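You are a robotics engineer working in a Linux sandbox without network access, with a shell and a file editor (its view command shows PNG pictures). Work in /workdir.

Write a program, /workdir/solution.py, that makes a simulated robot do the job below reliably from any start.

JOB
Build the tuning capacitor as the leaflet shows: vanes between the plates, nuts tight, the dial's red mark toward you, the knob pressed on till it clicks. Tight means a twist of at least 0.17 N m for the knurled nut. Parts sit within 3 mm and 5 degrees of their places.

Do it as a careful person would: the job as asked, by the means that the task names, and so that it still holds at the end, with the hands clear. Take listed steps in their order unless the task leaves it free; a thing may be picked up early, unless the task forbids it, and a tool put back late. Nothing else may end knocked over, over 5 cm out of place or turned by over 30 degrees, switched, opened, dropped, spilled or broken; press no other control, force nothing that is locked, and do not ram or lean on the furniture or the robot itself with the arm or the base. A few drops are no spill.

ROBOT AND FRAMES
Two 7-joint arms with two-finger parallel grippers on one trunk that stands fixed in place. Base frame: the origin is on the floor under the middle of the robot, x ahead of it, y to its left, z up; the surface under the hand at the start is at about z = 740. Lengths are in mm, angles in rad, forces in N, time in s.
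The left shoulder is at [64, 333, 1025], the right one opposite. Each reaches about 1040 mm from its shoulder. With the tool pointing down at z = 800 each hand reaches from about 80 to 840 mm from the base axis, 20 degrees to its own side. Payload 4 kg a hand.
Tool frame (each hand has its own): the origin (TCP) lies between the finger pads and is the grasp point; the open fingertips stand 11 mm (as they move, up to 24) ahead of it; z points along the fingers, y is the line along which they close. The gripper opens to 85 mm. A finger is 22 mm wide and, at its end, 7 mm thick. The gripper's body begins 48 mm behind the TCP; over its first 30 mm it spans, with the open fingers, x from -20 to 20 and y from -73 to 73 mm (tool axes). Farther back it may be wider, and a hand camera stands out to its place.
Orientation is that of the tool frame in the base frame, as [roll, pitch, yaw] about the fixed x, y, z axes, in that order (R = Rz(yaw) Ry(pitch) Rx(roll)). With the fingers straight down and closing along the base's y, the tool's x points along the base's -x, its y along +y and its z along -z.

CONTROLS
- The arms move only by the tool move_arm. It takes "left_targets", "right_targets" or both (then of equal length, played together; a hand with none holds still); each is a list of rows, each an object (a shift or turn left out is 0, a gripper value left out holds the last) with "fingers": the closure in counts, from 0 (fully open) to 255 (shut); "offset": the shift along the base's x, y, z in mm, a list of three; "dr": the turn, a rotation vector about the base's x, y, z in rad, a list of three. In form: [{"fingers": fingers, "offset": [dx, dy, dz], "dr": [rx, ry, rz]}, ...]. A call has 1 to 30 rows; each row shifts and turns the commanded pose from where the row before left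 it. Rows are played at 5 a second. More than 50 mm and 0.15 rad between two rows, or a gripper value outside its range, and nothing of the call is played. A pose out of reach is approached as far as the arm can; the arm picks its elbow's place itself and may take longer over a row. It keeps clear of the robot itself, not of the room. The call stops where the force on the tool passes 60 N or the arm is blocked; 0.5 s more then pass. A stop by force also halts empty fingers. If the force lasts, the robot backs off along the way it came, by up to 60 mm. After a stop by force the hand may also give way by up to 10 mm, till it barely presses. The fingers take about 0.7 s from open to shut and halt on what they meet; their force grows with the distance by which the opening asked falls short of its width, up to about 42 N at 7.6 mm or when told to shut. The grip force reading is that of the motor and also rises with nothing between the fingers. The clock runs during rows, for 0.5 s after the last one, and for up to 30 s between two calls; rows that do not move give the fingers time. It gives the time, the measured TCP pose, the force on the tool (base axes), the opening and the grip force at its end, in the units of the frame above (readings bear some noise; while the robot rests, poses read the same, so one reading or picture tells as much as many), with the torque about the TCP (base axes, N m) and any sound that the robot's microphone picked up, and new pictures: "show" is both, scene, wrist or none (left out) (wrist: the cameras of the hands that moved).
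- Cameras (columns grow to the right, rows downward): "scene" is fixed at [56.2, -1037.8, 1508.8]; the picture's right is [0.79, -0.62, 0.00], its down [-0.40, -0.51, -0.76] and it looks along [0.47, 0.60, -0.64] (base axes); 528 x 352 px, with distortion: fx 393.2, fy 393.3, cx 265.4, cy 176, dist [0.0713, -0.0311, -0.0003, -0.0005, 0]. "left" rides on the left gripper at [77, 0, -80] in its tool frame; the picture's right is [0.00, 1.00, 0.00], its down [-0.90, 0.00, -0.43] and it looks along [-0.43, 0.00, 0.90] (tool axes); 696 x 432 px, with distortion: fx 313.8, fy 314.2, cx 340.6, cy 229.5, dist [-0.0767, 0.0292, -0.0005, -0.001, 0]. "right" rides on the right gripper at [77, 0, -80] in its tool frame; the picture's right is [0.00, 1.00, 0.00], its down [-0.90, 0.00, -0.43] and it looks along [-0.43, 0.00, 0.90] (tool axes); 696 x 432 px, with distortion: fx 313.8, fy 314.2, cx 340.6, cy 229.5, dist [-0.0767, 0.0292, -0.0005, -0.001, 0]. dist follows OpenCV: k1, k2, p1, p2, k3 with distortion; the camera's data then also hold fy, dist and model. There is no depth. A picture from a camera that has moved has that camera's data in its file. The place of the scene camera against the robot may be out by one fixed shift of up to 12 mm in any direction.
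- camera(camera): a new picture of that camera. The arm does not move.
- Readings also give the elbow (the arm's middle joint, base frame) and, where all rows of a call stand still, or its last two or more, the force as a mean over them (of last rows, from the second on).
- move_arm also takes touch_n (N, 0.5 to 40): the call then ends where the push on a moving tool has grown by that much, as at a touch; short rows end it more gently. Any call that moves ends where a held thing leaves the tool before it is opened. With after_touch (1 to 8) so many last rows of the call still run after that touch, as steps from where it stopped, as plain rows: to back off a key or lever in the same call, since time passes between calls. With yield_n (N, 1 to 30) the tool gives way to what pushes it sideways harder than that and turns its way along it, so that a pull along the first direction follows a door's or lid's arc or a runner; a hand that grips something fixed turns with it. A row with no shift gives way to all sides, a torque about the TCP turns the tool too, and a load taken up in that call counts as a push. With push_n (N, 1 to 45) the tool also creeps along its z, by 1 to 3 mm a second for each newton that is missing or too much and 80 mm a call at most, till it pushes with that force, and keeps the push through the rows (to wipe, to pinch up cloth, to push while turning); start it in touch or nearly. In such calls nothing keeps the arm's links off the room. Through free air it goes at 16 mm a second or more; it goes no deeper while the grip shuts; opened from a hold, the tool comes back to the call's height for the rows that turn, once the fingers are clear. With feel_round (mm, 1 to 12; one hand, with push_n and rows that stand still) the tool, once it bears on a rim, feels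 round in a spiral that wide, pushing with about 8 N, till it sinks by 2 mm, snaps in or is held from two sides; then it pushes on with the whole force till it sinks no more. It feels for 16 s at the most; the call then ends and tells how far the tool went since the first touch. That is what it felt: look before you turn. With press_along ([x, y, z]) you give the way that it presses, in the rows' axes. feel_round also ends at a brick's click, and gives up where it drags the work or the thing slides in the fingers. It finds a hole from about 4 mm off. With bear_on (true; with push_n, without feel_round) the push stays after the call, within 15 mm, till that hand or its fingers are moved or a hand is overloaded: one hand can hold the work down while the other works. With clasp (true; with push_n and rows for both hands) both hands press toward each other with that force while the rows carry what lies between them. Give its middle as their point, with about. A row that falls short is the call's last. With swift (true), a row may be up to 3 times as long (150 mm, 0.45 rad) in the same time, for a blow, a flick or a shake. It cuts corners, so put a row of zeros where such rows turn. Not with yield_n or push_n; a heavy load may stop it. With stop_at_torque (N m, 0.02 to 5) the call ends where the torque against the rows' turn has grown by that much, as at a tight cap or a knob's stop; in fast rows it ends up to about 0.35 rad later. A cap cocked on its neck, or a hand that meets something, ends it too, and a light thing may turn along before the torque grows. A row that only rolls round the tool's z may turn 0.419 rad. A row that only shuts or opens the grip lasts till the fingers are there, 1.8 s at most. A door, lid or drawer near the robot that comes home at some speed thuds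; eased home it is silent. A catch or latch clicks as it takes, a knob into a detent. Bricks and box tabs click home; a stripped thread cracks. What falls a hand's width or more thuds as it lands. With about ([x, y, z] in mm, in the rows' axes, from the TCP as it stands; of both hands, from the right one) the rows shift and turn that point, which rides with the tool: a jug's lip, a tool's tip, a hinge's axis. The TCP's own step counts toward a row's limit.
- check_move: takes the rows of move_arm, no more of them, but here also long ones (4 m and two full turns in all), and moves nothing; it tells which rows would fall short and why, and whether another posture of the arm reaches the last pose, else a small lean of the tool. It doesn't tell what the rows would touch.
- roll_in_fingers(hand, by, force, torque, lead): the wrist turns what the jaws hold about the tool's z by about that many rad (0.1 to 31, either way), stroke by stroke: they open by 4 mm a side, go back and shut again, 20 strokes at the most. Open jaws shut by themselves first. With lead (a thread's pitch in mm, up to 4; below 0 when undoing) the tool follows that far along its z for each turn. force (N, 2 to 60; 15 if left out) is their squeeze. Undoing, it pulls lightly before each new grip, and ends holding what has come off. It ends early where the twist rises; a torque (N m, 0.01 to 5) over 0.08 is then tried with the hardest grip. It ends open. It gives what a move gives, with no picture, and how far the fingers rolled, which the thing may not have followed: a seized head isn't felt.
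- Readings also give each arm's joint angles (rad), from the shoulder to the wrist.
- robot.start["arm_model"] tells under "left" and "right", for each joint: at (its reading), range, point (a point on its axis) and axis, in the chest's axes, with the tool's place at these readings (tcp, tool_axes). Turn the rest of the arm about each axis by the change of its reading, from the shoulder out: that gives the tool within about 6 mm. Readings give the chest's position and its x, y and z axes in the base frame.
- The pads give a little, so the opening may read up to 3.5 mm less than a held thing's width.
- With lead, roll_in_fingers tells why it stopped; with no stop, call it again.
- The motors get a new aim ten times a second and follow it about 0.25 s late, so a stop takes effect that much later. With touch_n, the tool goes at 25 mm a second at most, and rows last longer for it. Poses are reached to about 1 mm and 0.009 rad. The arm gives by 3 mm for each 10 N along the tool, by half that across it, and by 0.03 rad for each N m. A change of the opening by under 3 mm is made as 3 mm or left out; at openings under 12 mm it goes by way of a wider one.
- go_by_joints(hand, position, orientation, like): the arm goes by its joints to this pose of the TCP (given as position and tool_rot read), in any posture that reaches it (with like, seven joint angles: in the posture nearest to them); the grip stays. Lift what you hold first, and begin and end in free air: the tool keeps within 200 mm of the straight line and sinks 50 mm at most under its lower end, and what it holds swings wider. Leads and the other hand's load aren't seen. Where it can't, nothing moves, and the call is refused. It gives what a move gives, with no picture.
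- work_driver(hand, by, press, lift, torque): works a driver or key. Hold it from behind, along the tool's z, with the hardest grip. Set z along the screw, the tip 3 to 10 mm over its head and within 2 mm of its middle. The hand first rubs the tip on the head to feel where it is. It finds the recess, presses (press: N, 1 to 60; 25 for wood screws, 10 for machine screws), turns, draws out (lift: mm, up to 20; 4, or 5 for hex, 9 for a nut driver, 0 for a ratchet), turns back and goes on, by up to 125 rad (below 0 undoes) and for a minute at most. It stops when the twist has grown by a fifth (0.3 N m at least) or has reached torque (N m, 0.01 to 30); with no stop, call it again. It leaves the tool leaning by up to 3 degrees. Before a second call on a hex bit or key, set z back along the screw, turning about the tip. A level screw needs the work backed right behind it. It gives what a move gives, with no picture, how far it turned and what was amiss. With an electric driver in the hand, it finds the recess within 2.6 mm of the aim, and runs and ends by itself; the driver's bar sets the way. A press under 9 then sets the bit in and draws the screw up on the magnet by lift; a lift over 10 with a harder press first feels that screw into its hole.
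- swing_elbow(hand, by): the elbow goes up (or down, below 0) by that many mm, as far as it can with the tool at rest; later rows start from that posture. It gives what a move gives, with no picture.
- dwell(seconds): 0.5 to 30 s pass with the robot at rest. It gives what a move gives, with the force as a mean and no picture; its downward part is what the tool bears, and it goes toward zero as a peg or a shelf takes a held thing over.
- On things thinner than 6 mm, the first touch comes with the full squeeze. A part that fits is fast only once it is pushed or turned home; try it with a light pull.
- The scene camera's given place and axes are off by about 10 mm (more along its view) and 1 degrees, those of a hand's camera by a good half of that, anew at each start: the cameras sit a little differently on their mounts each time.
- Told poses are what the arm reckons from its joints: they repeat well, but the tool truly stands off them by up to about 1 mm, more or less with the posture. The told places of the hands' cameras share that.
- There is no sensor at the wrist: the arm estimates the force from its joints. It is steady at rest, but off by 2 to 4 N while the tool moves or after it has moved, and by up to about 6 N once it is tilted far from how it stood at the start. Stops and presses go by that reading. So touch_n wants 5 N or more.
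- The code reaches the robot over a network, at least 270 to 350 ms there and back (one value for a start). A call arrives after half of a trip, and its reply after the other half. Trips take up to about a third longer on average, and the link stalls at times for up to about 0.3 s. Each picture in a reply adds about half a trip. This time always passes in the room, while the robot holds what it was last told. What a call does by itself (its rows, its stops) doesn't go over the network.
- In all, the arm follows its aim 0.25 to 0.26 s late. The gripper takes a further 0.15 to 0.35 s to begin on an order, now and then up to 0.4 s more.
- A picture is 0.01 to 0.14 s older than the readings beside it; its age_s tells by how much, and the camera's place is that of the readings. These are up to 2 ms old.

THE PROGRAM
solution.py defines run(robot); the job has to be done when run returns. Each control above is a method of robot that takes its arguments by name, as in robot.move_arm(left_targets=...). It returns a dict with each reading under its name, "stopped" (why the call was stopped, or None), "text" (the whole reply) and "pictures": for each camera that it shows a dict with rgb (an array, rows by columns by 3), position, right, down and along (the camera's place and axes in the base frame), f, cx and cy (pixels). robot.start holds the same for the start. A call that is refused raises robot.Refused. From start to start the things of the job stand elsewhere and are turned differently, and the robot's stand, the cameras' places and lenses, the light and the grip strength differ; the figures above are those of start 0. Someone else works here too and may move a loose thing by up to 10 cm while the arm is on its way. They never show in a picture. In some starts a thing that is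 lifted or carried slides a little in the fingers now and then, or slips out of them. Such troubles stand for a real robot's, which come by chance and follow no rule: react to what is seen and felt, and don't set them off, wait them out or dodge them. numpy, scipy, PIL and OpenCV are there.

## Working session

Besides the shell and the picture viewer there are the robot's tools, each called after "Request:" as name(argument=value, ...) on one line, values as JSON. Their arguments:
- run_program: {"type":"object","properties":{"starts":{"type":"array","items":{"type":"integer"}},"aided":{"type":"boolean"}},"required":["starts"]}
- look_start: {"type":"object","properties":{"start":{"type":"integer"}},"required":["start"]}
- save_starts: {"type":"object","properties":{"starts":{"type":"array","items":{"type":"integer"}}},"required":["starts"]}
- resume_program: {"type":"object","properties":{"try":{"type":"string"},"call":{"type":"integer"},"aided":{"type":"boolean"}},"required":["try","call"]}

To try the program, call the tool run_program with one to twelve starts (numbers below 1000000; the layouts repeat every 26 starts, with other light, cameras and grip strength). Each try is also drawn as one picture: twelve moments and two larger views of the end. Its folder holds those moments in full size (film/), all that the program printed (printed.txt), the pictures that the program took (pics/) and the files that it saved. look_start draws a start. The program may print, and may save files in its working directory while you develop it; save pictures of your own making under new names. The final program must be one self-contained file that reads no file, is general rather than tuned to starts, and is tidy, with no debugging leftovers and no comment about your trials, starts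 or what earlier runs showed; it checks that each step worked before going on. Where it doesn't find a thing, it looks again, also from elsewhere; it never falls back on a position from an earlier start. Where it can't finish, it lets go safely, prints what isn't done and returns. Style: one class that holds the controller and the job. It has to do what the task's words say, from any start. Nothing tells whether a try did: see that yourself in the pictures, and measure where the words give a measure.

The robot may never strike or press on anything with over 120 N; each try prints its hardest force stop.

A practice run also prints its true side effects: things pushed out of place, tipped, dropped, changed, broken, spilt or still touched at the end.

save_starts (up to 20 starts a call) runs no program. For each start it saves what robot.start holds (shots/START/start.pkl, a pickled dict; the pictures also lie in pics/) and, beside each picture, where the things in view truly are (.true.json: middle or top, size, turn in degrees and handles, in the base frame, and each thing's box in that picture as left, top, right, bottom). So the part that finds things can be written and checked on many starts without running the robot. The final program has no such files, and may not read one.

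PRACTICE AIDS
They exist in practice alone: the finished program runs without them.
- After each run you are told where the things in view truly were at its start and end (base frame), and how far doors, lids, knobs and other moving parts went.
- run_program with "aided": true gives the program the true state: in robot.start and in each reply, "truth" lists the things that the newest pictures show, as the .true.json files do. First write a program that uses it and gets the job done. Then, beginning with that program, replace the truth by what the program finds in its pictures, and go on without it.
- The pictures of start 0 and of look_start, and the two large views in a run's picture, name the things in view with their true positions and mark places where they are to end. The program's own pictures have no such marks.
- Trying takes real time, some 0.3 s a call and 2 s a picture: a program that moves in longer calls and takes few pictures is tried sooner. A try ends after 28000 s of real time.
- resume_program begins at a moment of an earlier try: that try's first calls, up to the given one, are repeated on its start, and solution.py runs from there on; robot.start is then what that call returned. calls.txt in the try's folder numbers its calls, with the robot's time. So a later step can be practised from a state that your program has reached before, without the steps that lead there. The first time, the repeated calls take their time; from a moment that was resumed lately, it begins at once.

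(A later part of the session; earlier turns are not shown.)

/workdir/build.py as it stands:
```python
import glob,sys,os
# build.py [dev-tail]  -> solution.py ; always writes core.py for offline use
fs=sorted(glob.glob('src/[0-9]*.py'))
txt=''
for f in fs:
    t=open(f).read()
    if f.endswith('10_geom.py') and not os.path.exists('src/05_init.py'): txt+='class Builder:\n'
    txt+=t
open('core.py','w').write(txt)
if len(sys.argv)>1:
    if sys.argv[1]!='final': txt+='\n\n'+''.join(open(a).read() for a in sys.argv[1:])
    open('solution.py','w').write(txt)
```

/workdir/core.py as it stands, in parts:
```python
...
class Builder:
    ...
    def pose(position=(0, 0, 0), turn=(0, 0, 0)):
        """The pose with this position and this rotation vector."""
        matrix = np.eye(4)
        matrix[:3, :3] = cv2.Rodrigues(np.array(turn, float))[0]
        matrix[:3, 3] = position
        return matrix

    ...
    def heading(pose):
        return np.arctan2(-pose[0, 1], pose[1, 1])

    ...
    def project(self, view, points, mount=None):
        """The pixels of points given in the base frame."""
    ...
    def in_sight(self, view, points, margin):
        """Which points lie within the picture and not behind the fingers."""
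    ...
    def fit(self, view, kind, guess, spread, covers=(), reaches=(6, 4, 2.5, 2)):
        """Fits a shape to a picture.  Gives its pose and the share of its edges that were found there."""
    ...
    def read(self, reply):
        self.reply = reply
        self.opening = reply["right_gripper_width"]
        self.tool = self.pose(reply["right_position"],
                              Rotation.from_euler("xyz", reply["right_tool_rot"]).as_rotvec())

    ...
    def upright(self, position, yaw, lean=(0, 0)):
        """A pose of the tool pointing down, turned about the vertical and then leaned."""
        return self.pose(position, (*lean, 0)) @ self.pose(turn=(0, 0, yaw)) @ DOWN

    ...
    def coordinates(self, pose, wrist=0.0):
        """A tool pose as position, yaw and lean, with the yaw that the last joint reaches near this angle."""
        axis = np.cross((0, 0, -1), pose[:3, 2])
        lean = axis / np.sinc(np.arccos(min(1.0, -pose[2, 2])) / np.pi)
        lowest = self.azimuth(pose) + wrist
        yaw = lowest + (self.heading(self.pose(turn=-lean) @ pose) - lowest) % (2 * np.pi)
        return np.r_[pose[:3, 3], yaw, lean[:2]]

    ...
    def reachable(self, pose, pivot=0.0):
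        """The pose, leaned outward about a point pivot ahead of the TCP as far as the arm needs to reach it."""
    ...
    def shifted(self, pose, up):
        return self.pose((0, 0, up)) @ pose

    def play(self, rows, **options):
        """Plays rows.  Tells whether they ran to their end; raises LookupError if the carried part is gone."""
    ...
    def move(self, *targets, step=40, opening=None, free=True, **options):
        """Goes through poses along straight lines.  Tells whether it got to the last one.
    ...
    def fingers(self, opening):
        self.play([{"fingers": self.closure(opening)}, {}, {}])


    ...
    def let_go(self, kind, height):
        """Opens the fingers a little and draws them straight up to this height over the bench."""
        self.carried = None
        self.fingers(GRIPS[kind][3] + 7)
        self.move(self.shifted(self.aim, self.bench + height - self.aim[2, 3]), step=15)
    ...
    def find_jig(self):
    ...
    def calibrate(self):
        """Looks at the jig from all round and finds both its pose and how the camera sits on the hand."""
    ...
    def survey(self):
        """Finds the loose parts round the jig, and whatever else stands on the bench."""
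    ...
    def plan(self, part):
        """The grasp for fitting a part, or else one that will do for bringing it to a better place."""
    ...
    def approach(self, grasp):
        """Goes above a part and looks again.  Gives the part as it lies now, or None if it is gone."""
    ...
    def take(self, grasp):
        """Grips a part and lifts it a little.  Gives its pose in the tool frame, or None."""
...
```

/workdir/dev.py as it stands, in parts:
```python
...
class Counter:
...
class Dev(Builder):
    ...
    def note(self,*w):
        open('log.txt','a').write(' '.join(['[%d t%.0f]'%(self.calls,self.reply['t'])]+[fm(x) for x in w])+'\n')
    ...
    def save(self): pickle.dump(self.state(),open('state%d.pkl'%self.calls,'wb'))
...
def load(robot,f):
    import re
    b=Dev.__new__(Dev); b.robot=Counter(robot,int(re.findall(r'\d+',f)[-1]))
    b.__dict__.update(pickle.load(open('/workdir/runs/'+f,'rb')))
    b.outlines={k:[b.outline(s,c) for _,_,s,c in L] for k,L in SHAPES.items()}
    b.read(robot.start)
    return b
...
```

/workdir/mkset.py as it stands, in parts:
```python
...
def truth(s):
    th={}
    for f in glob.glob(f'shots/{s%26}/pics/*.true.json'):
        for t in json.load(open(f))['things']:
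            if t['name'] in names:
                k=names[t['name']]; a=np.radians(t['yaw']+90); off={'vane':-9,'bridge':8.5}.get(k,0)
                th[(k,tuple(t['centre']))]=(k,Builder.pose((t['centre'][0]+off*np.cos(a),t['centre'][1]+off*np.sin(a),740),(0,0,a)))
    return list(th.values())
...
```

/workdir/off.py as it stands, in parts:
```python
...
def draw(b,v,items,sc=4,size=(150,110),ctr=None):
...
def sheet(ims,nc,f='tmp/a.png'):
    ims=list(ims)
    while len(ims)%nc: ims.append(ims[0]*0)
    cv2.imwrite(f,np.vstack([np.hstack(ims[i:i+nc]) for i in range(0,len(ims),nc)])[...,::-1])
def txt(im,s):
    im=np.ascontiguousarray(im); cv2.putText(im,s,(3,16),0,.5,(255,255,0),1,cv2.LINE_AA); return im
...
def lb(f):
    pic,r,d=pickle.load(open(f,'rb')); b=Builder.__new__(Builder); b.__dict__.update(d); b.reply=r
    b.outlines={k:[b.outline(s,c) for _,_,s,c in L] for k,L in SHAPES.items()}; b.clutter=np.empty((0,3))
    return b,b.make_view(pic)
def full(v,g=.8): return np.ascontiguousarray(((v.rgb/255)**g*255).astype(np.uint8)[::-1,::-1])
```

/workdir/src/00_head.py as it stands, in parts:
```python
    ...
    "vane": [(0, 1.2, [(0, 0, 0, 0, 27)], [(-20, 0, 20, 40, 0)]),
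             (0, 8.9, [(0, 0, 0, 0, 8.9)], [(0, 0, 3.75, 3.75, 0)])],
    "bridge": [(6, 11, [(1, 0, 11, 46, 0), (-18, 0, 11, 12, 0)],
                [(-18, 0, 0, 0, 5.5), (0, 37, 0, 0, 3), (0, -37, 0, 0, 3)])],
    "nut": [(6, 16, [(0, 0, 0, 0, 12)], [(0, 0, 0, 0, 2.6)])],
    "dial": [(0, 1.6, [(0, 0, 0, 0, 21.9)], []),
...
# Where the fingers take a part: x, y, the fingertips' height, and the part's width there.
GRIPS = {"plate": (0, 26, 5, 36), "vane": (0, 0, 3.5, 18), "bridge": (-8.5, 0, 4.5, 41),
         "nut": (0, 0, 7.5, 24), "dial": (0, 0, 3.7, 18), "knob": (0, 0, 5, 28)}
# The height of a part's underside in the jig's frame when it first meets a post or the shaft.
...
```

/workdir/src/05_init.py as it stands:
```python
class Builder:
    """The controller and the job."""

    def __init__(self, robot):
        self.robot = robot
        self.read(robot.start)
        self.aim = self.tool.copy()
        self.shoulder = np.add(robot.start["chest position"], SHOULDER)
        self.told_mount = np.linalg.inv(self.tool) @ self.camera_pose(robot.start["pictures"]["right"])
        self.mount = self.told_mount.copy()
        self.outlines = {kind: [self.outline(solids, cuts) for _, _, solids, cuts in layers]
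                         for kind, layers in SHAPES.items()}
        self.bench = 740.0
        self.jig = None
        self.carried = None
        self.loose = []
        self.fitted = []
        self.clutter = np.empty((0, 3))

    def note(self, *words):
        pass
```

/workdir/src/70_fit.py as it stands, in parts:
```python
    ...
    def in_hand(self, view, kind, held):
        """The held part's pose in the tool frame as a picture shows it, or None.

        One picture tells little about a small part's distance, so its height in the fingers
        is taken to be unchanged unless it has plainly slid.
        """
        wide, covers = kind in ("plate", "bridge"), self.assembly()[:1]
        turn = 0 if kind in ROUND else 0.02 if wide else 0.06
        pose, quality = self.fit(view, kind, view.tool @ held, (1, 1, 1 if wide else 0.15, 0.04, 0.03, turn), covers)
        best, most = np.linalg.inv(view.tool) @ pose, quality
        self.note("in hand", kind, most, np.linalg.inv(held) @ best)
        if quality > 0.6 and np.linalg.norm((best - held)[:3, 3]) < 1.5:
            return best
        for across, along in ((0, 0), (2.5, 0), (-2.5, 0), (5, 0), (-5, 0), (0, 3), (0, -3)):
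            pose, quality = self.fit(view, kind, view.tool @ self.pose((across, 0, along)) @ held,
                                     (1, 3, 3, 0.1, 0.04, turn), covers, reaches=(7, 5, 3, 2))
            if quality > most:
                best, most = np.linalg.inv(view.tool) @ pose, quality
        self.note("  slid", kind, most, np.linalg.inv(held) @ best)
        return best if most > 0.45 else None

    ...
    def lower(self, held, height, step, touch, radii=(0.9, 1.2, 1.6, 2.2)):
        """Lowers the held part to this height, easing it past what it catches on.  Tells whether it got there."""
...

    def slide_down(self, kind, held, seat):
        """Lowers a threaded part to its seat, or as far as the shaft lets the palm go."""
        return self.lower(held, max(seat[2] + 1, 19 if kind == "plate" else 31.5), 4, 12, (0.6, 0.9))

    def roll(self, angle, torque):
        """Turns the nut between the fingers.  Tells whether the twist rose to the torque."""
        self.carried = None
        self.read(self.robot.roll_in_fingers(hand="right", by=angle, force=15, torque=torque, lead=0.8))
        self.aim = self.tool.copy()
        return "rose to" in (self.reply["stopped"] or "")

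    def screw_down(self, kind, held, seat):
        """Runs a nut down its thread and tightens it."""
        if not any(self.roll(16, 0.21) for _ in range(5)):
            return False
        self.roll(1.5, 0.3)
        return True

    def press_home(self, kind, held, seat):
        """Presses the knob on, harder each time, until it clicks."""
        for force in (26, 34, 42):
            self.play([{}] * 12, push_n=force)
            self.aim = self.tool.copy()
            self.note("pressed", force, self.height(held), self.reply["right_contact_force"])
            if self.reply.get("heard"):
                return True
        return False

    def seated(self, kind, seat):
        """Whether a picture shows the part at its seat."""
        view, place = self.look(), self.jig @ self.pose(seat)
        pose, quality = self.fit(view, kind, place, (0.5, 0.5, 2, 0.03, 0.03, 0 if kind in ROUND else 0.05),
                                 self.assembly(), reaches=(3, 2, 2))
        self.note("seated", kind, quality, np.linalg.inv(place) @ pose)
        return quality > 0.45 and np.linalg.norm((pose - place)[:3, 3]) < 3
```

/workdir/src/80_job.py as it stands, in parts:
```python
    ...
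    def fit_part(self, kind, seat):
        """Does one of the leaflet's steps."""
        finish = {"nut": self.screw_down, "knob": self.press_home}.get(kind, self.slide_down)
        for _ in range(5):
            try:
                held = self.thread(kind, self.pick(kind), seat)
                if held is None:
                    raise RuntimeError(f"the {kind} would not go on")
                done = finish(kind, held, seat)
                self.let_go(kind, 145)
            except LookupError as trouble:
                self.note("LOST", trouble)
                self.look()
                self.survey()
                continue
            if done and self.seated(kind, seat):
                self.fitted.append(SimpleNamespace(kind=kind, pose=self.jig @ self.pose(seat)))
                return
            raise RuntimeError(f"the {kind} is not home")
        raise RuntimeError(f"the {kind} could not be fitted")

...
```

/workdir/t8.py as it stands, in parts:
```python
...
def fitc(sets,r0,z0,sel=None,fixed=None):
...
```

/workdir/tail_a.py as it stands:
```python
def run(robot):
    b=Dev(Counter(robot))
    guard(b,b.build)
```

```bash
cd /workdir && grep -h -A14 "step 12" runs/018_start7/log.txt runs/018_start21/log.txt runs/018_start2/log.txt | cut -c1-220 | grep -v "approach\|take\|jig"; grep -h "rolled" runs/018_start2/log.txt | tail -6 | cut -c1-250;  grep -h "rolled" runs/018_start21/log.txt | tail -2
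```

```text
[273 t506] == step 12 nut
[283 t523] in hand nut 0.84 [0.34 -0.65 -0.02 -1.92 0.30 -0.00]
[285 t525] aligned [-0.21 0.64 0.66 0.11 -0.20 -0.05]
[286 t527] lowered [18.31 -37.44 85.34 0.08 -0.11 0.09]
[287 t528] in hand nut 0.86 [0.09 -0.56 -0.02 -2.20 -0.28 -0.00]
[289 t591]    >  (fingers rolled: 14.661 strokes: 6) F (-0.80 1.20 -0.20) w 35.80 at [593.00 -506.60 116.65]
[290 t664]    >  (fingers rolled: 15.708 strokes: 6) F (-2.20 0.70 -1.10) w 36.80 at [593.10 -506.80 117.65]
[291 t722]    > it turns too hard, or the strokes slip, at about 0.05 N m (fingers rolled: 8.762 strokes: 5) F (-1.60 0.30 -0.50) w 35.80 at [592.60 -508.10 121.05]
[292 t725]    > the jaws are shut, and hold nothing (fingers rolled: 0.0 strokes: 0) F (-1.90 1.70 1.10) w 0.00 at [592.60 -508.10 121.05]
[293 t727]    > the jaws are shut, and hold nothing (fingers rolled: 0.0 strokes: 0) F (-1.90 1.80 1.00) w 0.00 at [592.60 -508.00 121.05]
[295 t730] FAILED Traceback (most recent call last):
  File "solution.py", line 972, in guard
--
[267 t511] == step 12 nut
[277 t528] in hand nut 0.82 [-0.34 -0.88 -0.03 -1.81 0.22 0.00]
[279 t530] aligned [0.09 0.28 0.37 0.08 0.03 -0.06]
[280 t532] lowered [18.22 -38.01 85.43 -0.21 -0.25 0.06]
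[281 t533] in hand nut 0.88 [-0.06 -0.55 -0.03 -1.82 0.41 0.00]
[283 t596]    >  (fingers rolled: 14.661 strokes: 6) F (-0.80 -1.00 -1.70) w 36.80 at [592.10 -507.60 115.34]
[284 t667]    >  (fingers rolled: 15.708 strokes: 6) F (-0.30 -0.50 -0.10) w 35.60 at [592.80 -507.50 116.04]
[285 t732]    >  (fingers rolled: 10.612 strokes: 6) F (-2.50 0.60 0.40) w 36.00 at [592.00 -507.80 117.44]
[286 t770]    > the grip shut on nothing (fingers rolled: 2.618 strokes: 3) F (-0.90 -2.00 0.40) w 0.00 at [590.30 -508.40 120.94]
[287 t773]    > the jaws are shut, and hold nothing (fingers rolled: 0.0 strokes: 0) F (-0.80 -2.00 0.10) w 0.00 at [590.40 -508.30 120.94]
[289 t776] FAILED Traceback (most recent call last):
  File "solution.py", line 972, in guard
--
[265 t479] == step 12 nut
[275 t496] in hand nut 0.76 [0.21 -0.99 -0.03 -1.98 -0.37 0.00]
[277 t499] aligned [0.64 0.72 0.17 0.09 -0.14 0.07]
[278 t501] lowered [17.96 -38.21 85.91 -0.14 -0.09 -0.18]
[279 t502] in hand nut 0.87 [0.15 -0.62 -0.02 -1.81 -0.45 -0.00]
[281 t564]    >  (fingers rolled: 14.835 strokes: 6) F (-1.40 -0.70 0.40) w 36.90 at [543.40 -507.50 116.21]
[282 t635]    >  (fingers rolled: 15.708 strokes: 6) F (-1.60 -0.30 1.20) w 35.70 at [543.10 -506.90 116.71]
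[283 t696]    >  (fingers rolled: 12.566 strokes: 5) F (-0.70 0.10 -0.60) w 35.70 at [543.40 -507.50 117.71]
[284 t717]    > the twist at the wrist rose to the torque asked for (fingers rolled: 0.367 strokes: 2) F (-0.20 -0.40 0.90) w 36.10 at [543.30 -507.50 117.21]
[285 t727]    >  (fingers rolled: 1.501 strokes: 2) F (-1.50 -1.10 -0.10) w 35.70 at [543.60 -507.50 117.21]
[288 t731] seated nut 0.91 [0.01 -0.12 -1.80 0.10 0.38 -0.00]
[288 t731] == step 13 nut
[284 t717]    > the twist at the wrist rose to the torque asked for (fingers rolled: 0.367 strokes: 2) F (-0.20 -0.40 0.90) w 36.10 at [543.30 -507.50 117.21]
[285 t727]    >  (fingers rolled: 1.501 strokes: 2) F (-1.50 -1.10 -0.10) w 35.70 at [543.60 -507.50 117.21]
[304 t818]    >  (fingers rolled: 14.835 strokes: 6) F (-1.30 -0.20 0.40) w 36.90 at [543.90 -433.60 115.71]
[305 t889]    >  (fingers rolled: 15.708 strokes: 6) F (-1.30 -2.30 -0.10) w 35.70 at [543.30 -433.20 116.11]
[306 t952]    > the twist at the wrist rose to the torque asked for (fingers rolled: 8.465 strokes: 6) F (-0.40 0.30 0.80) w 35.70 at [543.50 -433.50 116.31]
[307 t961]    >  (fingers rolled: 1.501 strokes: 2) F (-1.50 -0.20 0.70) w 35.70 at [543.80 -433.40 116.31]
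[286 t770]    > the grip shut on nothing (fingers rolled: 2.618 strokes: 3) F (-0.90 -2.00 0.40) w 0.00 at [590.30 -508.40 120.94]
[287 t773]    > the jaws are shut, and hold nothing (fingers rolled: 0.0 strokes: 0) F (-0.80 -2.00 0.10) w 0.00 at [590.40 -508.30 120.94]
```

```bash
cd /workdir && python3 - <<'EOF'
from off import *
ims=[]
for f in ('018_start3/v187','018_start3/v261','018_start3/v271','018_start7/v227'):
    b,v=lb(f'runs/{f}.pkl'); ims.append(txt(full(v),f))
sheet(ims,2)
EOF
```

```text
(no output)
```

View /workdir/tmp/a.png

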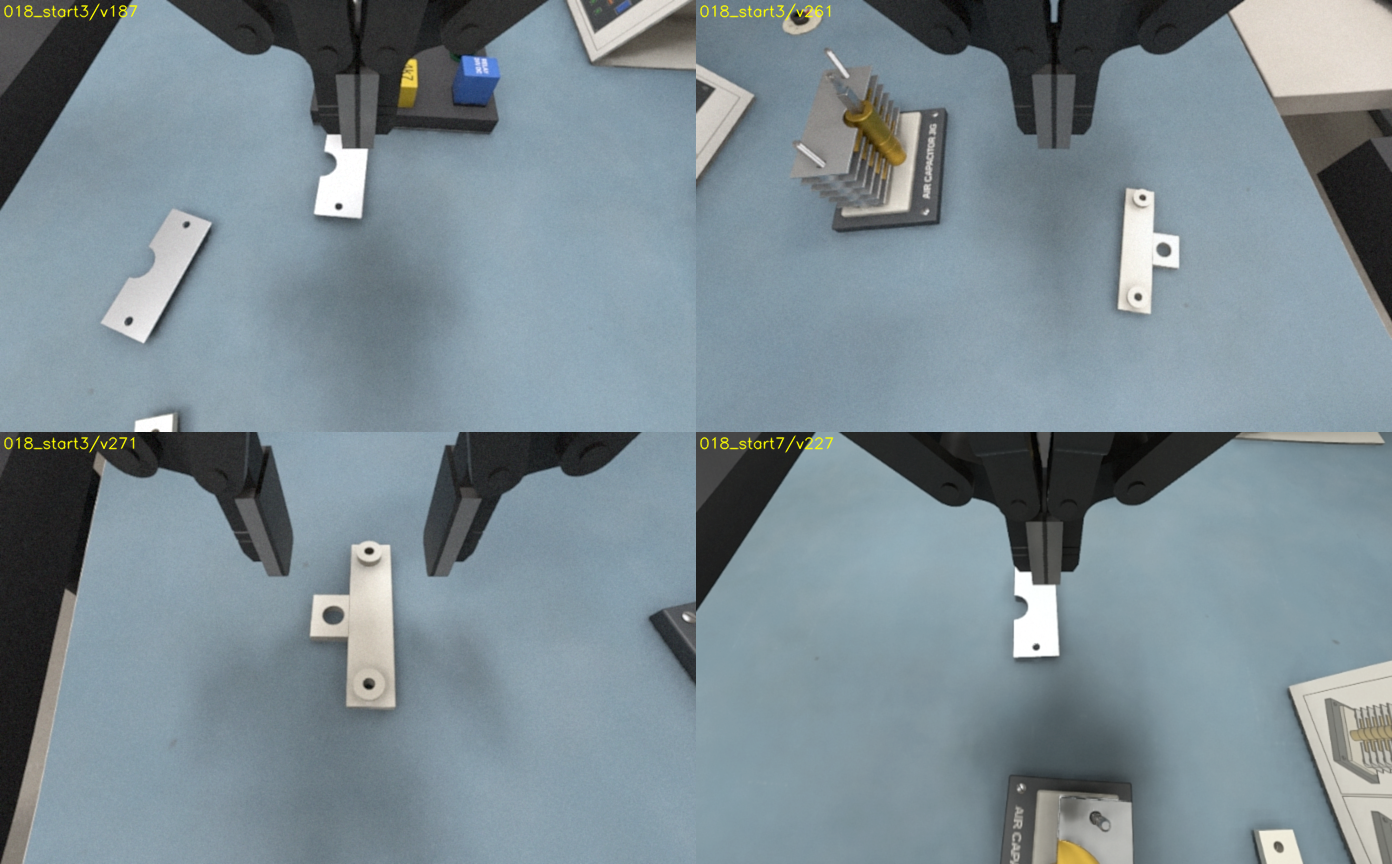

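```bash
cd /workdir && python3 build.py && cat > t9.py <<'EOF'
exec(open('t8.py').read().split("R='runs")[0])
import re,glob
def sets_for(kind,runs):
    out=[]
    for d in runs:
        L=open(f'runs/{d}/log.txt').read().split('\n'); held=None
        for l in L:
            br=[np.array(x.split(),float) for x in re.findall(r'\[([-\d\. ]+)\]',l)]
            m=re.match(r'\[(\d+) t\d+\] (approach|take|in hand) '+kind,l)
            if not m: continue
            P=lambda b,x:b.pose(x[:3],np.radians(x[3:]))
            if m.group(2)=='take': held=br[0] if 'None' not in l else None; continue
            b,v=lb(f'runs/{d}/v%03d.pkl'%int(m.group(1)))
            if m.group(2)=='approach':
                if len(br)>1: p=P(b,br[1]); p[2,3]=b.bench; out.append((b,v,p))
            elif held is not None:
                h=held.copy(); h[1]=0; out.append((b,v,v.tool@P(b,h))); held=None
    return out
if __name__=='__main__':
    S=sets_for('nut',['018_start2','018_start7','018_start21'])
    for r,z in((12,16),(2.6,16)): fitc(S,r,z)
    ims=[draw(b,v,[('nut',p)],sc=5,size=(90,90)) for b,v,p in S]
    sheet(ims,4)
EOF
python3 t9.py
```

```text
(12, 16) -> [11.74 15.3  -0.01  0.14  0.05  0.09  0.06  0.24  0.18  0.41  0.13  0.24  0.15  0.47  0.07  0.17  0.04  0.12] med 0.23
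(2.6, 16) -> [ 2.57 16.35 -0.05 -0.25  0.1  -0.57 -0.12 -0.21  0.11 -0.32 -0.05 -0.26  0.26 -0.4  -0.09 -0.2   0.09 -0.6 ] med 0.16
```

View /workdir/tmp/a.png

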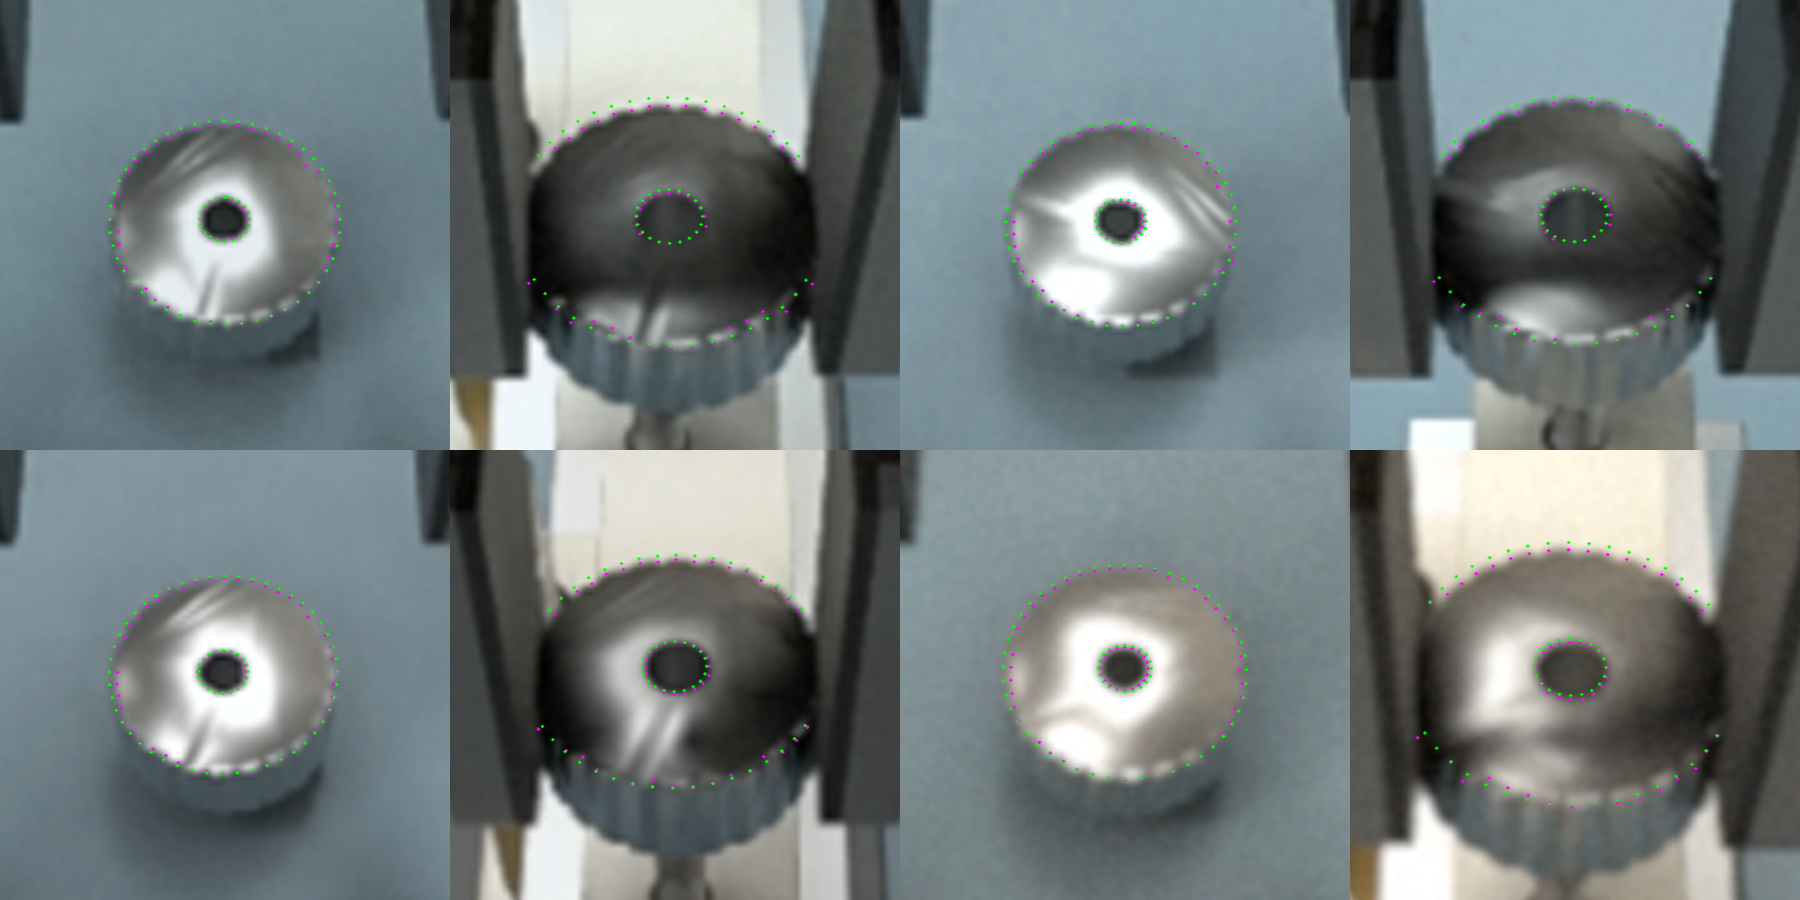

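```bash
cd /workdir && cat > t10.py <<'EOF'
exec(open('t9.py').read().split("if __name__")[0])
S=sets_for('vane',['018_start2','018_start7','018_start21'])[:20]
fitc(S,8.9,8.9)
EOF
python3 t10.py | cut -c1-120; python3 - <<'EOF'
s=open('/workdir/src/00_head.py').read()
s=s.replace('"nut": [(6, 16, [(0, 0, 0, 0, 12)], [(0, 0, 0, 0, 2.6)])]','"nut": [(6, 15.4, [(0, 0, 0, 0, 11.75)], [(0, 0, 0, 0, 2.6)])]')
s=s.replace('''GRIPS = {"plate": (0, 26, 5, 36), "vane": (0, 0, 3.5, 18), "bridge": (-8.5, 0, 4.5, 41),
         "nut": (0, 0, 7.5, 24), "dial": (0, 0, 3.7, 18), "knob": (0, 0, 5, 28)}''','''GRIPS = {"plate": (0, 26, 2, 36), "vane": (0, 0, 2.4, 18), "bridge": (-8.5, 0, 2, 41),
         "nut": (0, 0, 3, 24), "dial": (0, 0, 2.8, 18), "knob": (0, 0, 3.2, 28)}''')
open('/workdir/src/00_head.py','w').write(s)
s=open('/workdir/src/70_fit.py').read()
s=s.replace('''        pose, quality = self.fit(view, kind, view.tool @ held, (1, 1, 1 if wide else 0.15, 0.04, 0.03, turn), covers)
''','''        spread = (1, 1, 1, 0.06, 0.04, turn) if wide else (1, 1, 0.15, 0.01, 0.01, turn)
        pose, quality = self.fit(view, kind, view.tool @ held, spread, covers)
''').replace("if quality > 0.6 and np.linalg.norm((best - held)[:3, 3]) < 1.5:","if quality > 0.5 and np.linalg.norm((best - held)[:2, 3]) < 1.5:")
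a=s.index('    def slide_down'); b=s.index('    def seated')
s=s[:a]+'''    def slide_down(self, kind, held, seat):
        """Lowers a threaded part as near to its seat as the stack lets the fingers and the jig the palm go."""
        gap, lowest_tool = (3, 48) if kind == "plate" else (1, 59)
        down = self.lower(held, max(seat[2] + gap, lowest_tool - held[2, 3]), 4, 12, (0.6, 0.9))
        self.let_go(kind, 145)
        return down

    def roll(self, axis, angle, torque):
        """Turns a nut and brings the open fingers back round it.  Tells whether the twist rose to the torque."""
        self.carried = None
        self.read(self.robot.roll_in_fingers(hand="right", by=angle, force=30, torque=torque, lead=0.8))
        tight = "rose to" in (self.reply["stopped"] or "")
        self.aim = self.tool.copy()
        self.move(self.upright((*axis, self.bench + 109), self.heading(self.tool)), step=3, opening=36, free=False)
        return tight

    def screw_down(self, kind, held, seat):
        """Runs a nut down its thread, tightens it, and gives it what more the grip can."""
        axis = self.tool[:2, 3]
        tight = any(self.roll(axis, 7.8, torque) for torque in [0.22] * 8 + [0.19] * 2)
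        if tight:
            self.roll(axis, 1.5, 0.3)
        self.let_go(kind, 145)
        return tight

    def press_home(self, kind, held, seat):
        """Presses on the knob with the shut fingertips, harder each time, until it clicks."""
        above = self.jig @ self.upright((0, 0, 141), np.pi / 2)
        self.let_go(kind, 145)
        self.fingers(0)
        for force in (26, 34, 44):
            self.move(above, step=5)
            self.move(self.shifted(above, -8), step=1.5, touch_n=6, free=False)
            self.play([{}] * 12, push_n=force)
            self.note("pressed", force, self.tool[2, 3] - self.bench, self.reply["right_contact_force"])
            self.aim, clicked = self.tool.copy(), bool(self.reply.get("heard"))
            if clicked:
                break
        self.move(self.shifted(above, 20), step=10)
        self.fingers(50)
        return clicked

'''+s[b:]
open('/workdir/src/70_fit.py','w').write(s)
s=open('/workdir/src/80_job.py').read()
s=s.replace("                self.let_go(kind, 145)\n","")
open('/workdir/src/80_job.py','w').write(s)
EOF
cat > tail_d.py <<'EOF'
def run(robot):
    b=Dev(Counter(robot)); rng=np.random.default_rng(int(robot.start['right_position'][1]*-10))
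    b.robot.move_arm(left_targets=[{"offset": [0, 36, 0]}] * 5)
    b.find_jig(); b.calibrate(); b.survey()
    todo=[p for k,n in (('nut',2),('knob',1),('dial',1),('bridge',1),('vane',4),('plate',3)) for p in [q for q in b.loose if q.kind==k][:n]]
    for part in todo:
        try:
            part=b.approach(b.plan(part))
            if not part: continue
            held=b.take(b.plan(part))
            if held is None: continue
            a=rng.uniform(0,7); lean=rng.uniform(.3,.7)
            T=b.upright((*b.tool[:2,3],b.bench+150),b.coordinates(b.tool)[3],(lean*np.cos(a),lean*np.sin(a)))
            b.move(b.shifted(b.aim,90)); b.move(b.reachable(T))
            b.carried=None; b.fingers(85)
            b.move(b.reachable(b.upright(T[:3,3],b.coordinates(T)[3])))
        except LookupError: pass
    b.survey(); b.save()
    r=robot.camera(camera='scene')
    pickle.dump(r['truth'],open('truth.pkl','wb'))
EOF
cd /workdir; python3 build.py dev.py tail_d.py
```

```text
(8.9, 8.9) -> [ 8.74  8.07 -0.    0.13  0.22  0.16  0.16  0.09  0.27  0.08  0.01  0.06  0.28 -0.14  0.04  0.03  0.2   0.
  0.64 -0.    0.    0.27  0.11  0.01  0.09  0.28  0.23] med 0.14
```

Request:
run_program(starts=[0,2,5,6], aided=true)

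```text
start 0: the program ran to its end; ended at 352 s after 170 calls; force stops 0; side effects: none; picture: runs/019_start0/film.png
truly, at the start (base frame, mm): stator plate middle [449.0, -380.0, 745.0], turned -79.0 degrees; rotor vane middle [428.0, -633.0, 745.0], turned -116.0 degrees; stator plate middle [352.0, -306.0, 745.0], turned -72.0 degrees; rotor vane middle [354.0, -602.0, 745.0], turned -122.0 degrees; stator plate middle [517.0, -376.0, 745.0], turned -92.0 degrees; rotor vane middle [542.0, -636.0, 745.0], turned -112.0 degrees; stator plate middle [494.0, -242.0, 745.0], turned -67.0 degrees; rotor vane middle [473.0, -718.0, 745.0], turned -86.0 degrees; stator plate middle [618.0, -406.0, 745.0], turned -80.0 degrees; rotor vane middle [620.0, -646.0, 745.0], turned -57.0 degrees; stator plate middle [614.0, -252.0, 745.0], turned -74.0 degrees; ceramic bridge middle [419.0, -497.0, 746.0], turned 80.0 degrees; tuning dial middle [606.0, -722.0, 745.0], turned 2.0 degrees; knurled nut middle [400.0, -718.0, 748.0], turned 102.0 degrees; knurled nut middle [533.0, -778.0, 748.0], turned 104.0 degrees; tuning knob middle [665.0, -781.0, 749.0], turned 20.0 degrees
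truly, at the end (base frame, mm): stator plate middle [448.0, -380.0, 745.0], turned -78.0 degrees; rotor vane middle [393.0, -553.0, 744.0], turned 177.0 degrees; stator plate middle [334.0, -249.0, 745.0], turned -72.0 degrees; rotor vane middle [362.0, -609.0, 745.0], turned -127.0 degrees; stator plate middle [489.0, -390.0, 745.0], turned -60.0 degrees; rotor vane middle [542.0, -636.0, 745.0], turned -112.0 degrees; stator plate middle [494.0, -242.0, 745.0], turned -67.0 degrees; rotor vane middle [473.0, -732.0, 745.0], turned -72.0 degrees; stator plate middle [648.0, -454.0, 745.0], turned -78.0 degrees; rotor vane middle [618.0, -656.0, 745.0], turned -53.0 degrees; stator plate middle [614.0, -252.0, 745.0], turned -74.0 degrees; ceramic bridge middle [445.0, -483.0, 746.0], turned 91.0 degrees; tuning dial middle [602.0, -728.0, 745.0], turned 4.0 degrees; knurled nut middle [320.0, -769.0, 748.0], turned 42.0 degrees; knurled nut middle [532.0, -771.0, 748.0], turned 93.0 degrees; tuning knob middle [657.0, -790.0, 749.0], turned -3.0 degrees

start 2: the program ran to its end; ended at 369 s after 176 calls; force stops 0; side effects: none; picture: runs/019_start2/film.png
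truly, at the start (base frame, mm): stator plate middle [403.0, -384.0, 745.0], turned 89.0 degrees; rotor vane middle [401.0, -482.0, 745.0], turned -63.0 degrees; stator plate middle [460.0, -265.0, 745.0], turned -115.0 degrees; rotor vane middle [468.0, -606.0, 745.0], turned -84.0 degrees; stator plate middle [536.0, -328.0, 745.0], turned -83.0 degrees; rotor vane middle [539.0, -581.0, 745.0], turned -67.0 degrees; stator plate middle [537.0, -200.0, 745.0], turned -90.0 degrees; rotor vane middle [508.0, -684.0, 745.0], turned -114.0 degrees; stator plate middle [629.0, -351.0, 745.0], turned -75.0 degrees; rotor vane middle [611.0, -579.0, 745.0], turned -80.0 degrees; stator plate middle [739.0, -249.0, 745.0], turned -68.0 degrees; ceramic bridge middle [625.0, -484.0, 746.0], turned -76.0 degrees; tuning dial middle [575.0, -701.0, 745.0], turned -3.0 degrees; knurled nut middle [390.0, -741.0, 748.0], turned 24.0 degrees; knurled nut middle [409.0, -620.0, 748.0], turned 117.0 degrees; tuning knob middle [548.0, -759.0, 749.0], turned 80.0 degrees
truly, at the end (base frame, mm): stator plate middle [402.0, -360.0, 745.0], turned 104.0 degrees; rotor vane middle [375.0, -491.0, 745.0], turned -63.0 degrees; stator plate middle [384.0, -205.0, 745.0], turned -113.0 degrees; rotor vane middle [468.0, -626.0, 745.0], turned -78.0 degrees; stator plate middle [536.0, -328.0, 745.0], turned -83.0 degrees; rotor vane middle [539.0, -581.0, 745.0], turned -67.0 degrees; stator plate middle [537.0, -200.0, 745.0], turned -90.0 degrees; rotor vane middle [496.0, -664.0, 745.0], turned -123.0 degrees; stator plate middle [630.0, -364.0, 745.0], turned -58.0 degrees; rotor vane middle [604.0, -573.0, 745.0], turned -84.0 degrees; stator plate middle [739.0, -249.0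, 745.0], turned -68.0 degrees; ceramic bridge middle [624.0, -453.0, 746.0], turned -77.0 degrees; tuning dial middle [569.0, -696.0, 745.0], turned -5.0 degrees; knurled nut middle [367.0, -672.0, 748.0], turned 168.0 degrees; knurled nut middle [510.0, -578.0, 752.0], turned -34.0 degrees; tuning knob middle [662.0, -841.0, 749.0], turned 133.0 degrees

start 5: the program ran to its end; ended at 372 s after 179 calls; force stops 0; side effects: none; picture: runs/019_start5/film.png
truly, at the start (base frame, mm): stator plate middle [444.0, -360.0, 745.0], turned -68.0 degrees; rotor vane middle [460.0, -598.0, 745.0], turned -67.0 degrees; stator plate middle [451.0, -222.0, 745.0], turned -87.0 degrees; rotor vane middle [530.0, -663.0, 745.0], turned -90.0 degrees; stator plate middle [592.0, -333.0, 745.0], turned -86.0 degrees; rotor vane middle [567.0, -584.0, 745.0], turned -59.0 degrees; stator plate middle [546.0, -187.0, 745.0], turned -82.0 degrees; rotor vane middle [599.0, -686.0, 745.0], turned -93.0 degrees; stator plate middle [707.0, -412.0, 745.0], turned -92.0 degrees; rotor vane middle [694.0, -593.0, 745.0], turned 172.0 degrees; stator plate middle [613.0, -205.0, 745.0], turned -103.0 degrees; ceramic bridge middle [403.0, -489.0, 746.0], turned 25.0 degrees; tuning dial middle [674.0, -675.0, 745.0], turned -25.0 degrees; knurled nut middle [425.0, -759.0, 748.0], turned 127.0 degrees; knurled nut middle [524.0, -773.0, 748.0], turned 73.0 degrees; tuning knob middle [654.0, -742.0, 749.0], turned 77.0 degrees
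truly, at the end (base frame, mm): stator plate middle [444.0, -360.0, 745.0], turned -68.0 degrees; rotor vane middle [447.0, -617.0, 745.0], turned -67.0 degrees; stator plate middle [455.0, -234.0, 745.0], turned -89.0 degrees; rotor vane middle [516.0, -668.0, 745.0], turned -90.0 degrees; stator plate middle [579.0, -298.0, 745.0], turned -99.0 degrees; rotor vane middle [567.0, -584.0, 745.0], turned -59.0 degrees; stator plate middle [546.0, -187.0, 745.0], turned -82.0 degrees; rotor vane middle [593.0, -682.0, 745.0], turned -96.0 degrees; stator plate middle [709.0, -370.0, 745.0], turned -96.0 degrees; rotor vane middle [706.0, -572.0, 745.0], turned 173.0 degrees; stator plate middle [614.0, -201.0, 745.0], turned -103.0 degrees; ceramic bridge middle [378.0, -505.0, 746.0], turned 33.0 degrees; tuning dial middle [679.0, -675.0, 745.0], turned -25.0 degrees; knurled nut middle [429.0, -792.0, 752.0], turned 8.0 degrees; knurled nut middle [619.0, -823.0, 748.0], turned -178.0 degrees; tuning knob middle [676.0, -718.0, 749.0], turned 87.0 degrees

start 6: the program ran to its end; ended at 357 s after 176 calls; force stops 0; side effects: none; picture: runs/019_start6/film.png
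truly, at the start (base frame, mm): stator plate middle [451.0, -333.0, 745.0], turned -58.0 degrees; rotor vane middle [434.0, -467.0, 745.0], turned -88.0 degrees; stator plate middle [484.0, -191.0, 745.0], turned -120.0 degrees; rotor vane middle [521.0, -703.0, 745.0], turned -108.0 degrees; stator plate middle [568.0, -344.0, 745.0], turned -78.0 degrees; rotor vane middle [497.0, -568.0, 745.0], turned -84.0 degrees; stator plate middle [584.0, -190.0, 745.0], turned -66.0 degrees; rotor vane middle [588.0, -681.0, 745.0], turned 1.0 degrees; stator plate middle [655.0, -327.0, 745.0], turned -89.0 degrees; rotor vane middle [639.0, -582.0, 745.0], turned -71.0 degrees; stator plate middle [689.0, -189.0, 745.0], turned -63.0 degrees; ceramic bridge middle [678.0, -432.0, 746.0], turned -14.0 degrees; tuning dial middle [666.0, -698.0, 745.0], turned 12.0 degrees; knurled nut middle [434.0, -740.0, 748.0], turned 117.0 degrees; knurled nut middle [539.0, -787.0, 748.0], turned 100.0 degrees; tuning knob middle [646.0, -766.0, 749.0], turned 80.0 degrees
truly, at the end (base frame, mm): stator plate middle [451.0, -333.0, 745.0], turned -58.0 degrees; rotor vane middle [440.0, -474.0, 745.0], turned -75.0 degrees; stator plate middle [492.0, -174.0, 745.0], turned -146.0 degrees; rotor vane middle [502.0, -698.0, 745.0], turned -108.0 degrees; stator plate middle [568.0, -344.0, 745.0], turned -78.0 degrees; rotor vane middle [476.0, -566.0, 745.0], turned -82.0 degrees; stator plate middle [584.0, -190.0, 745.0], turned -66.0 degrees; rotor vane middle [588.0, -681.0, 745.0], turned 1.0 degrees; stator plate middle [708.0, -326.0, 744.0], turned -98.0 degrees; rotor vane middle [621.0, -575.0, 745.0], turned -70.0 degrees; stator plate middle [688.0, -178.0,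 745.0], turned -71.0 degrees; ceramic bridge middle [714.0, -446.0, 746.0], turned -20.0 degrees; tuning dial middle [719.0, -709.0, 745.0], turned 8.0 degrees; knurled nut middle [404.0, -733.0, 748.0], turned 57.0 degrees; knurled nut middle [527.0, -781.0, 748.0], turned 93.0 degrees; tuning knob middle [670.0, -744.0, 754.0], turned 129.0 degrees
```

```bash
cd /workdir; python3 - <<'EOF'
import pickle,glob
for f in sorted(glob.glob('runs/019*/truth.pkl')):
    print(f,[(t['name'].split()[-1],t['tilt'],t['foot_top_z'][1]-740) for t in pickle.load(open(f,'rb')) if t['tilt']>3 or t['foot_top_z'][0]>741])
EOF
grep -h "None\|TOUCH\|left the" runs/019*/log.txt | cut -c1-170 | head -20
```

```text
runs/019_start0/truth.pkl [('vane', 180, 9.0), ('nut', 180, 16.0)]
runs/019_start2/truth.pkl [('nut', 180, 16.0), ('nut', 90, 28.0), ('knob', 180, 18.0)]
runs/019_start5/truth.pkl [('nut', 90, 27.0), ('nut', 180, 16.0)]
runs/019_start6/truth.pkl [('plate', 180, 9.0), ('nut', 180, 16.0), ('knob', 90, 33.0)]
[127 t248] approach plate [617.85 -405.94 739.78 0.00 0.00 10.01] None None 18.33 0.00 12
```

```bash
cd /workdir && python3 build.py && cat > t11.py <<'EOF'
from off import *
import re
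ims=[]
for d in sorted(glob.glob('runs/019*')):
    T=[t for t in pickle.load(open(d+'/truth.pkl','rb')) if t['tilt']>3]
    fs=sorted(glob.glob(d+'/v*.pkl'))[-10:]
    V=[lb(f) for f in fs]
    for t in T:
        c=np.array(t['centre']); sc=[]
        for (b,v),f in zip(V,fs):
            if b.in_sight(v,c[None]+np.array([[0,0,0],[15,0,0],[-15,0,0],[0,15,0],[0,-15,0]]),3).all():
                sc.append((np.linalg.norm((v.tool@b.mount)[:3,3]-c),f,b,v))
        sc.sort(key=lambda x:x[0])
        for dist,f,b,v in sc[:3]:
            p=b.project(v,c); k=5 if 'plate' not in t['name'] else 2; h=int(120/k)
            im=cv2.getRectSubPix(((v.rgb/255)**.8*255).astype(np.uint8),(2*h,2*h),tuple(map(float,p)))
            ims.append(txt(cv2.resize(im,(240,240),interpolation=cv2.INTER_CUBIC)[::-1,::-1],'%s %d d%d'%(t['name'].split()[-1],t['tilt'],dist)))
sheet(ims,6)
EOF
python3 t11.py
```

```text
(no output)
```

View /workdir/tmp/a.png

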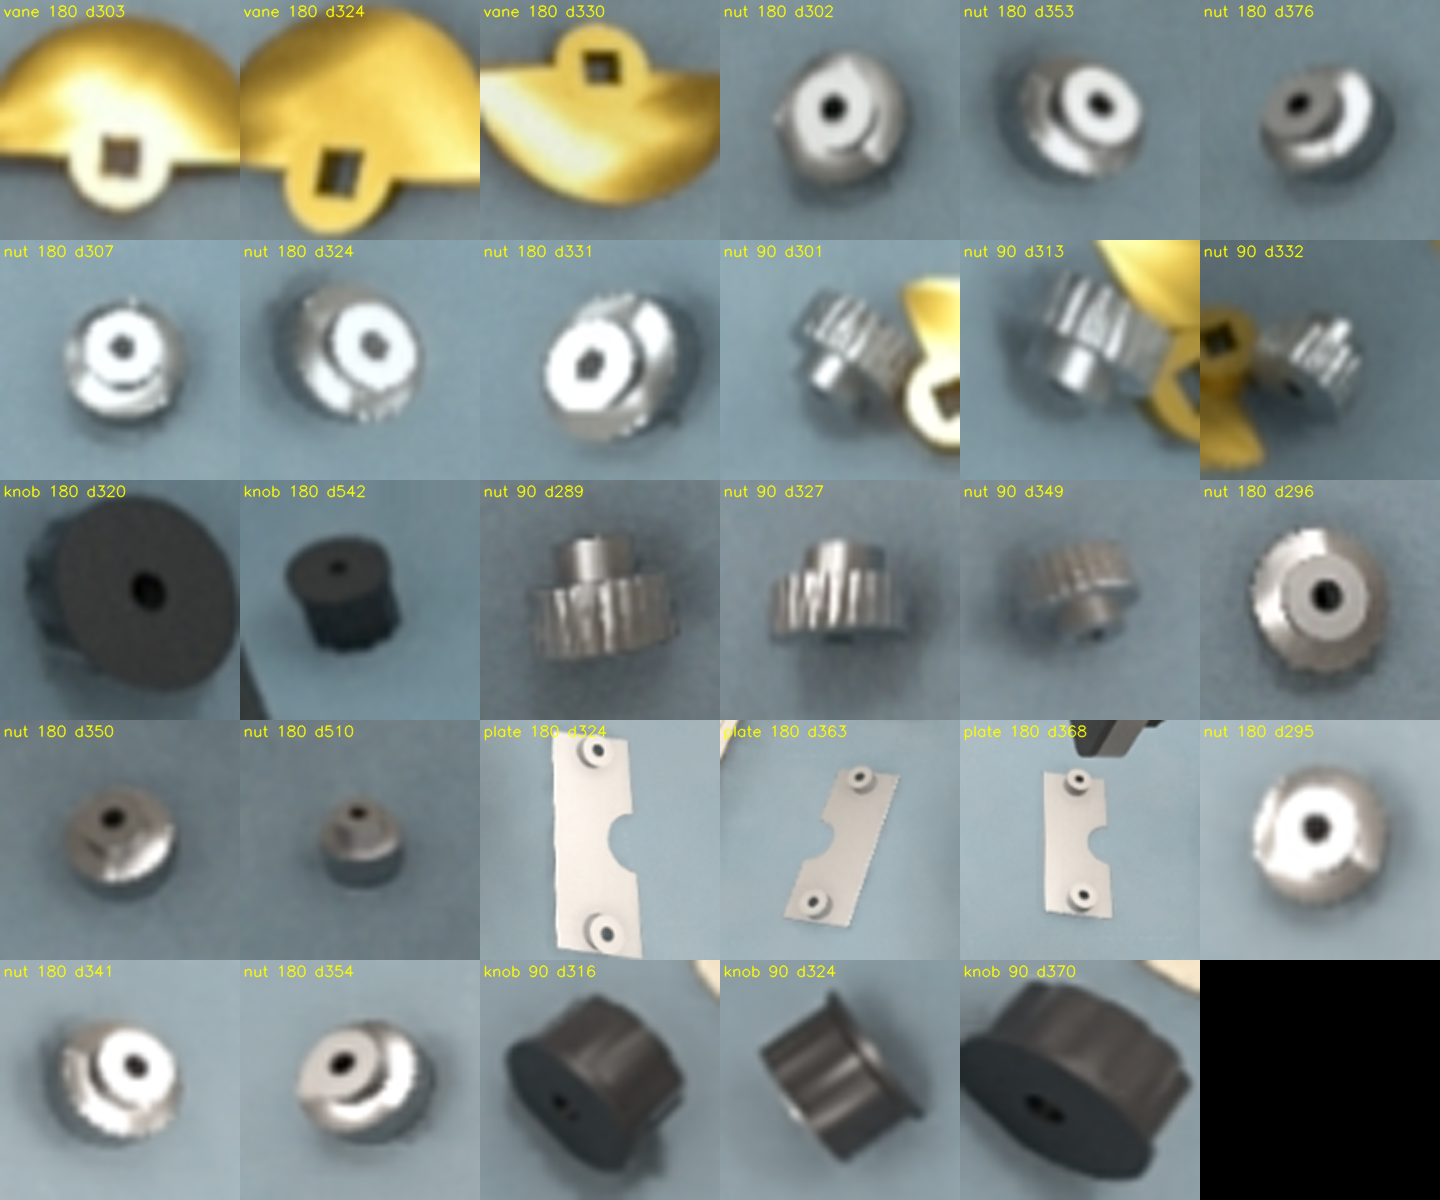

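```bash
cd /workdir && sed -i 's/(0, 8.9, \[(0, 0, 0, 0, 8.9)\], \[(0, 0, 3.75, 3.75, 0)\])/(0, 8.5, [(0, 0, 0, 0, 8.8)], [(0, 0, 3.7, 3.7, 0)])/' src/00_head.py && grep -n "8.5," src/00_head.py | head -3; python3 build.py dev.py tail_a.py
```

```text
18:             (0, 8.5, [(0, 0, 0, 0, 8.8)], [(0, 0, 3.7, 3.7, 0)])],
25:             (17.7, 18.5, [(0, 0, 0, 0, 11.4)], [])],
38:GRIPS = {"plate": (0, 26, 2, 36), "vane": (0, 0, 2.4, 18), "bridge": (-8.5, 0, 2, 41),
```

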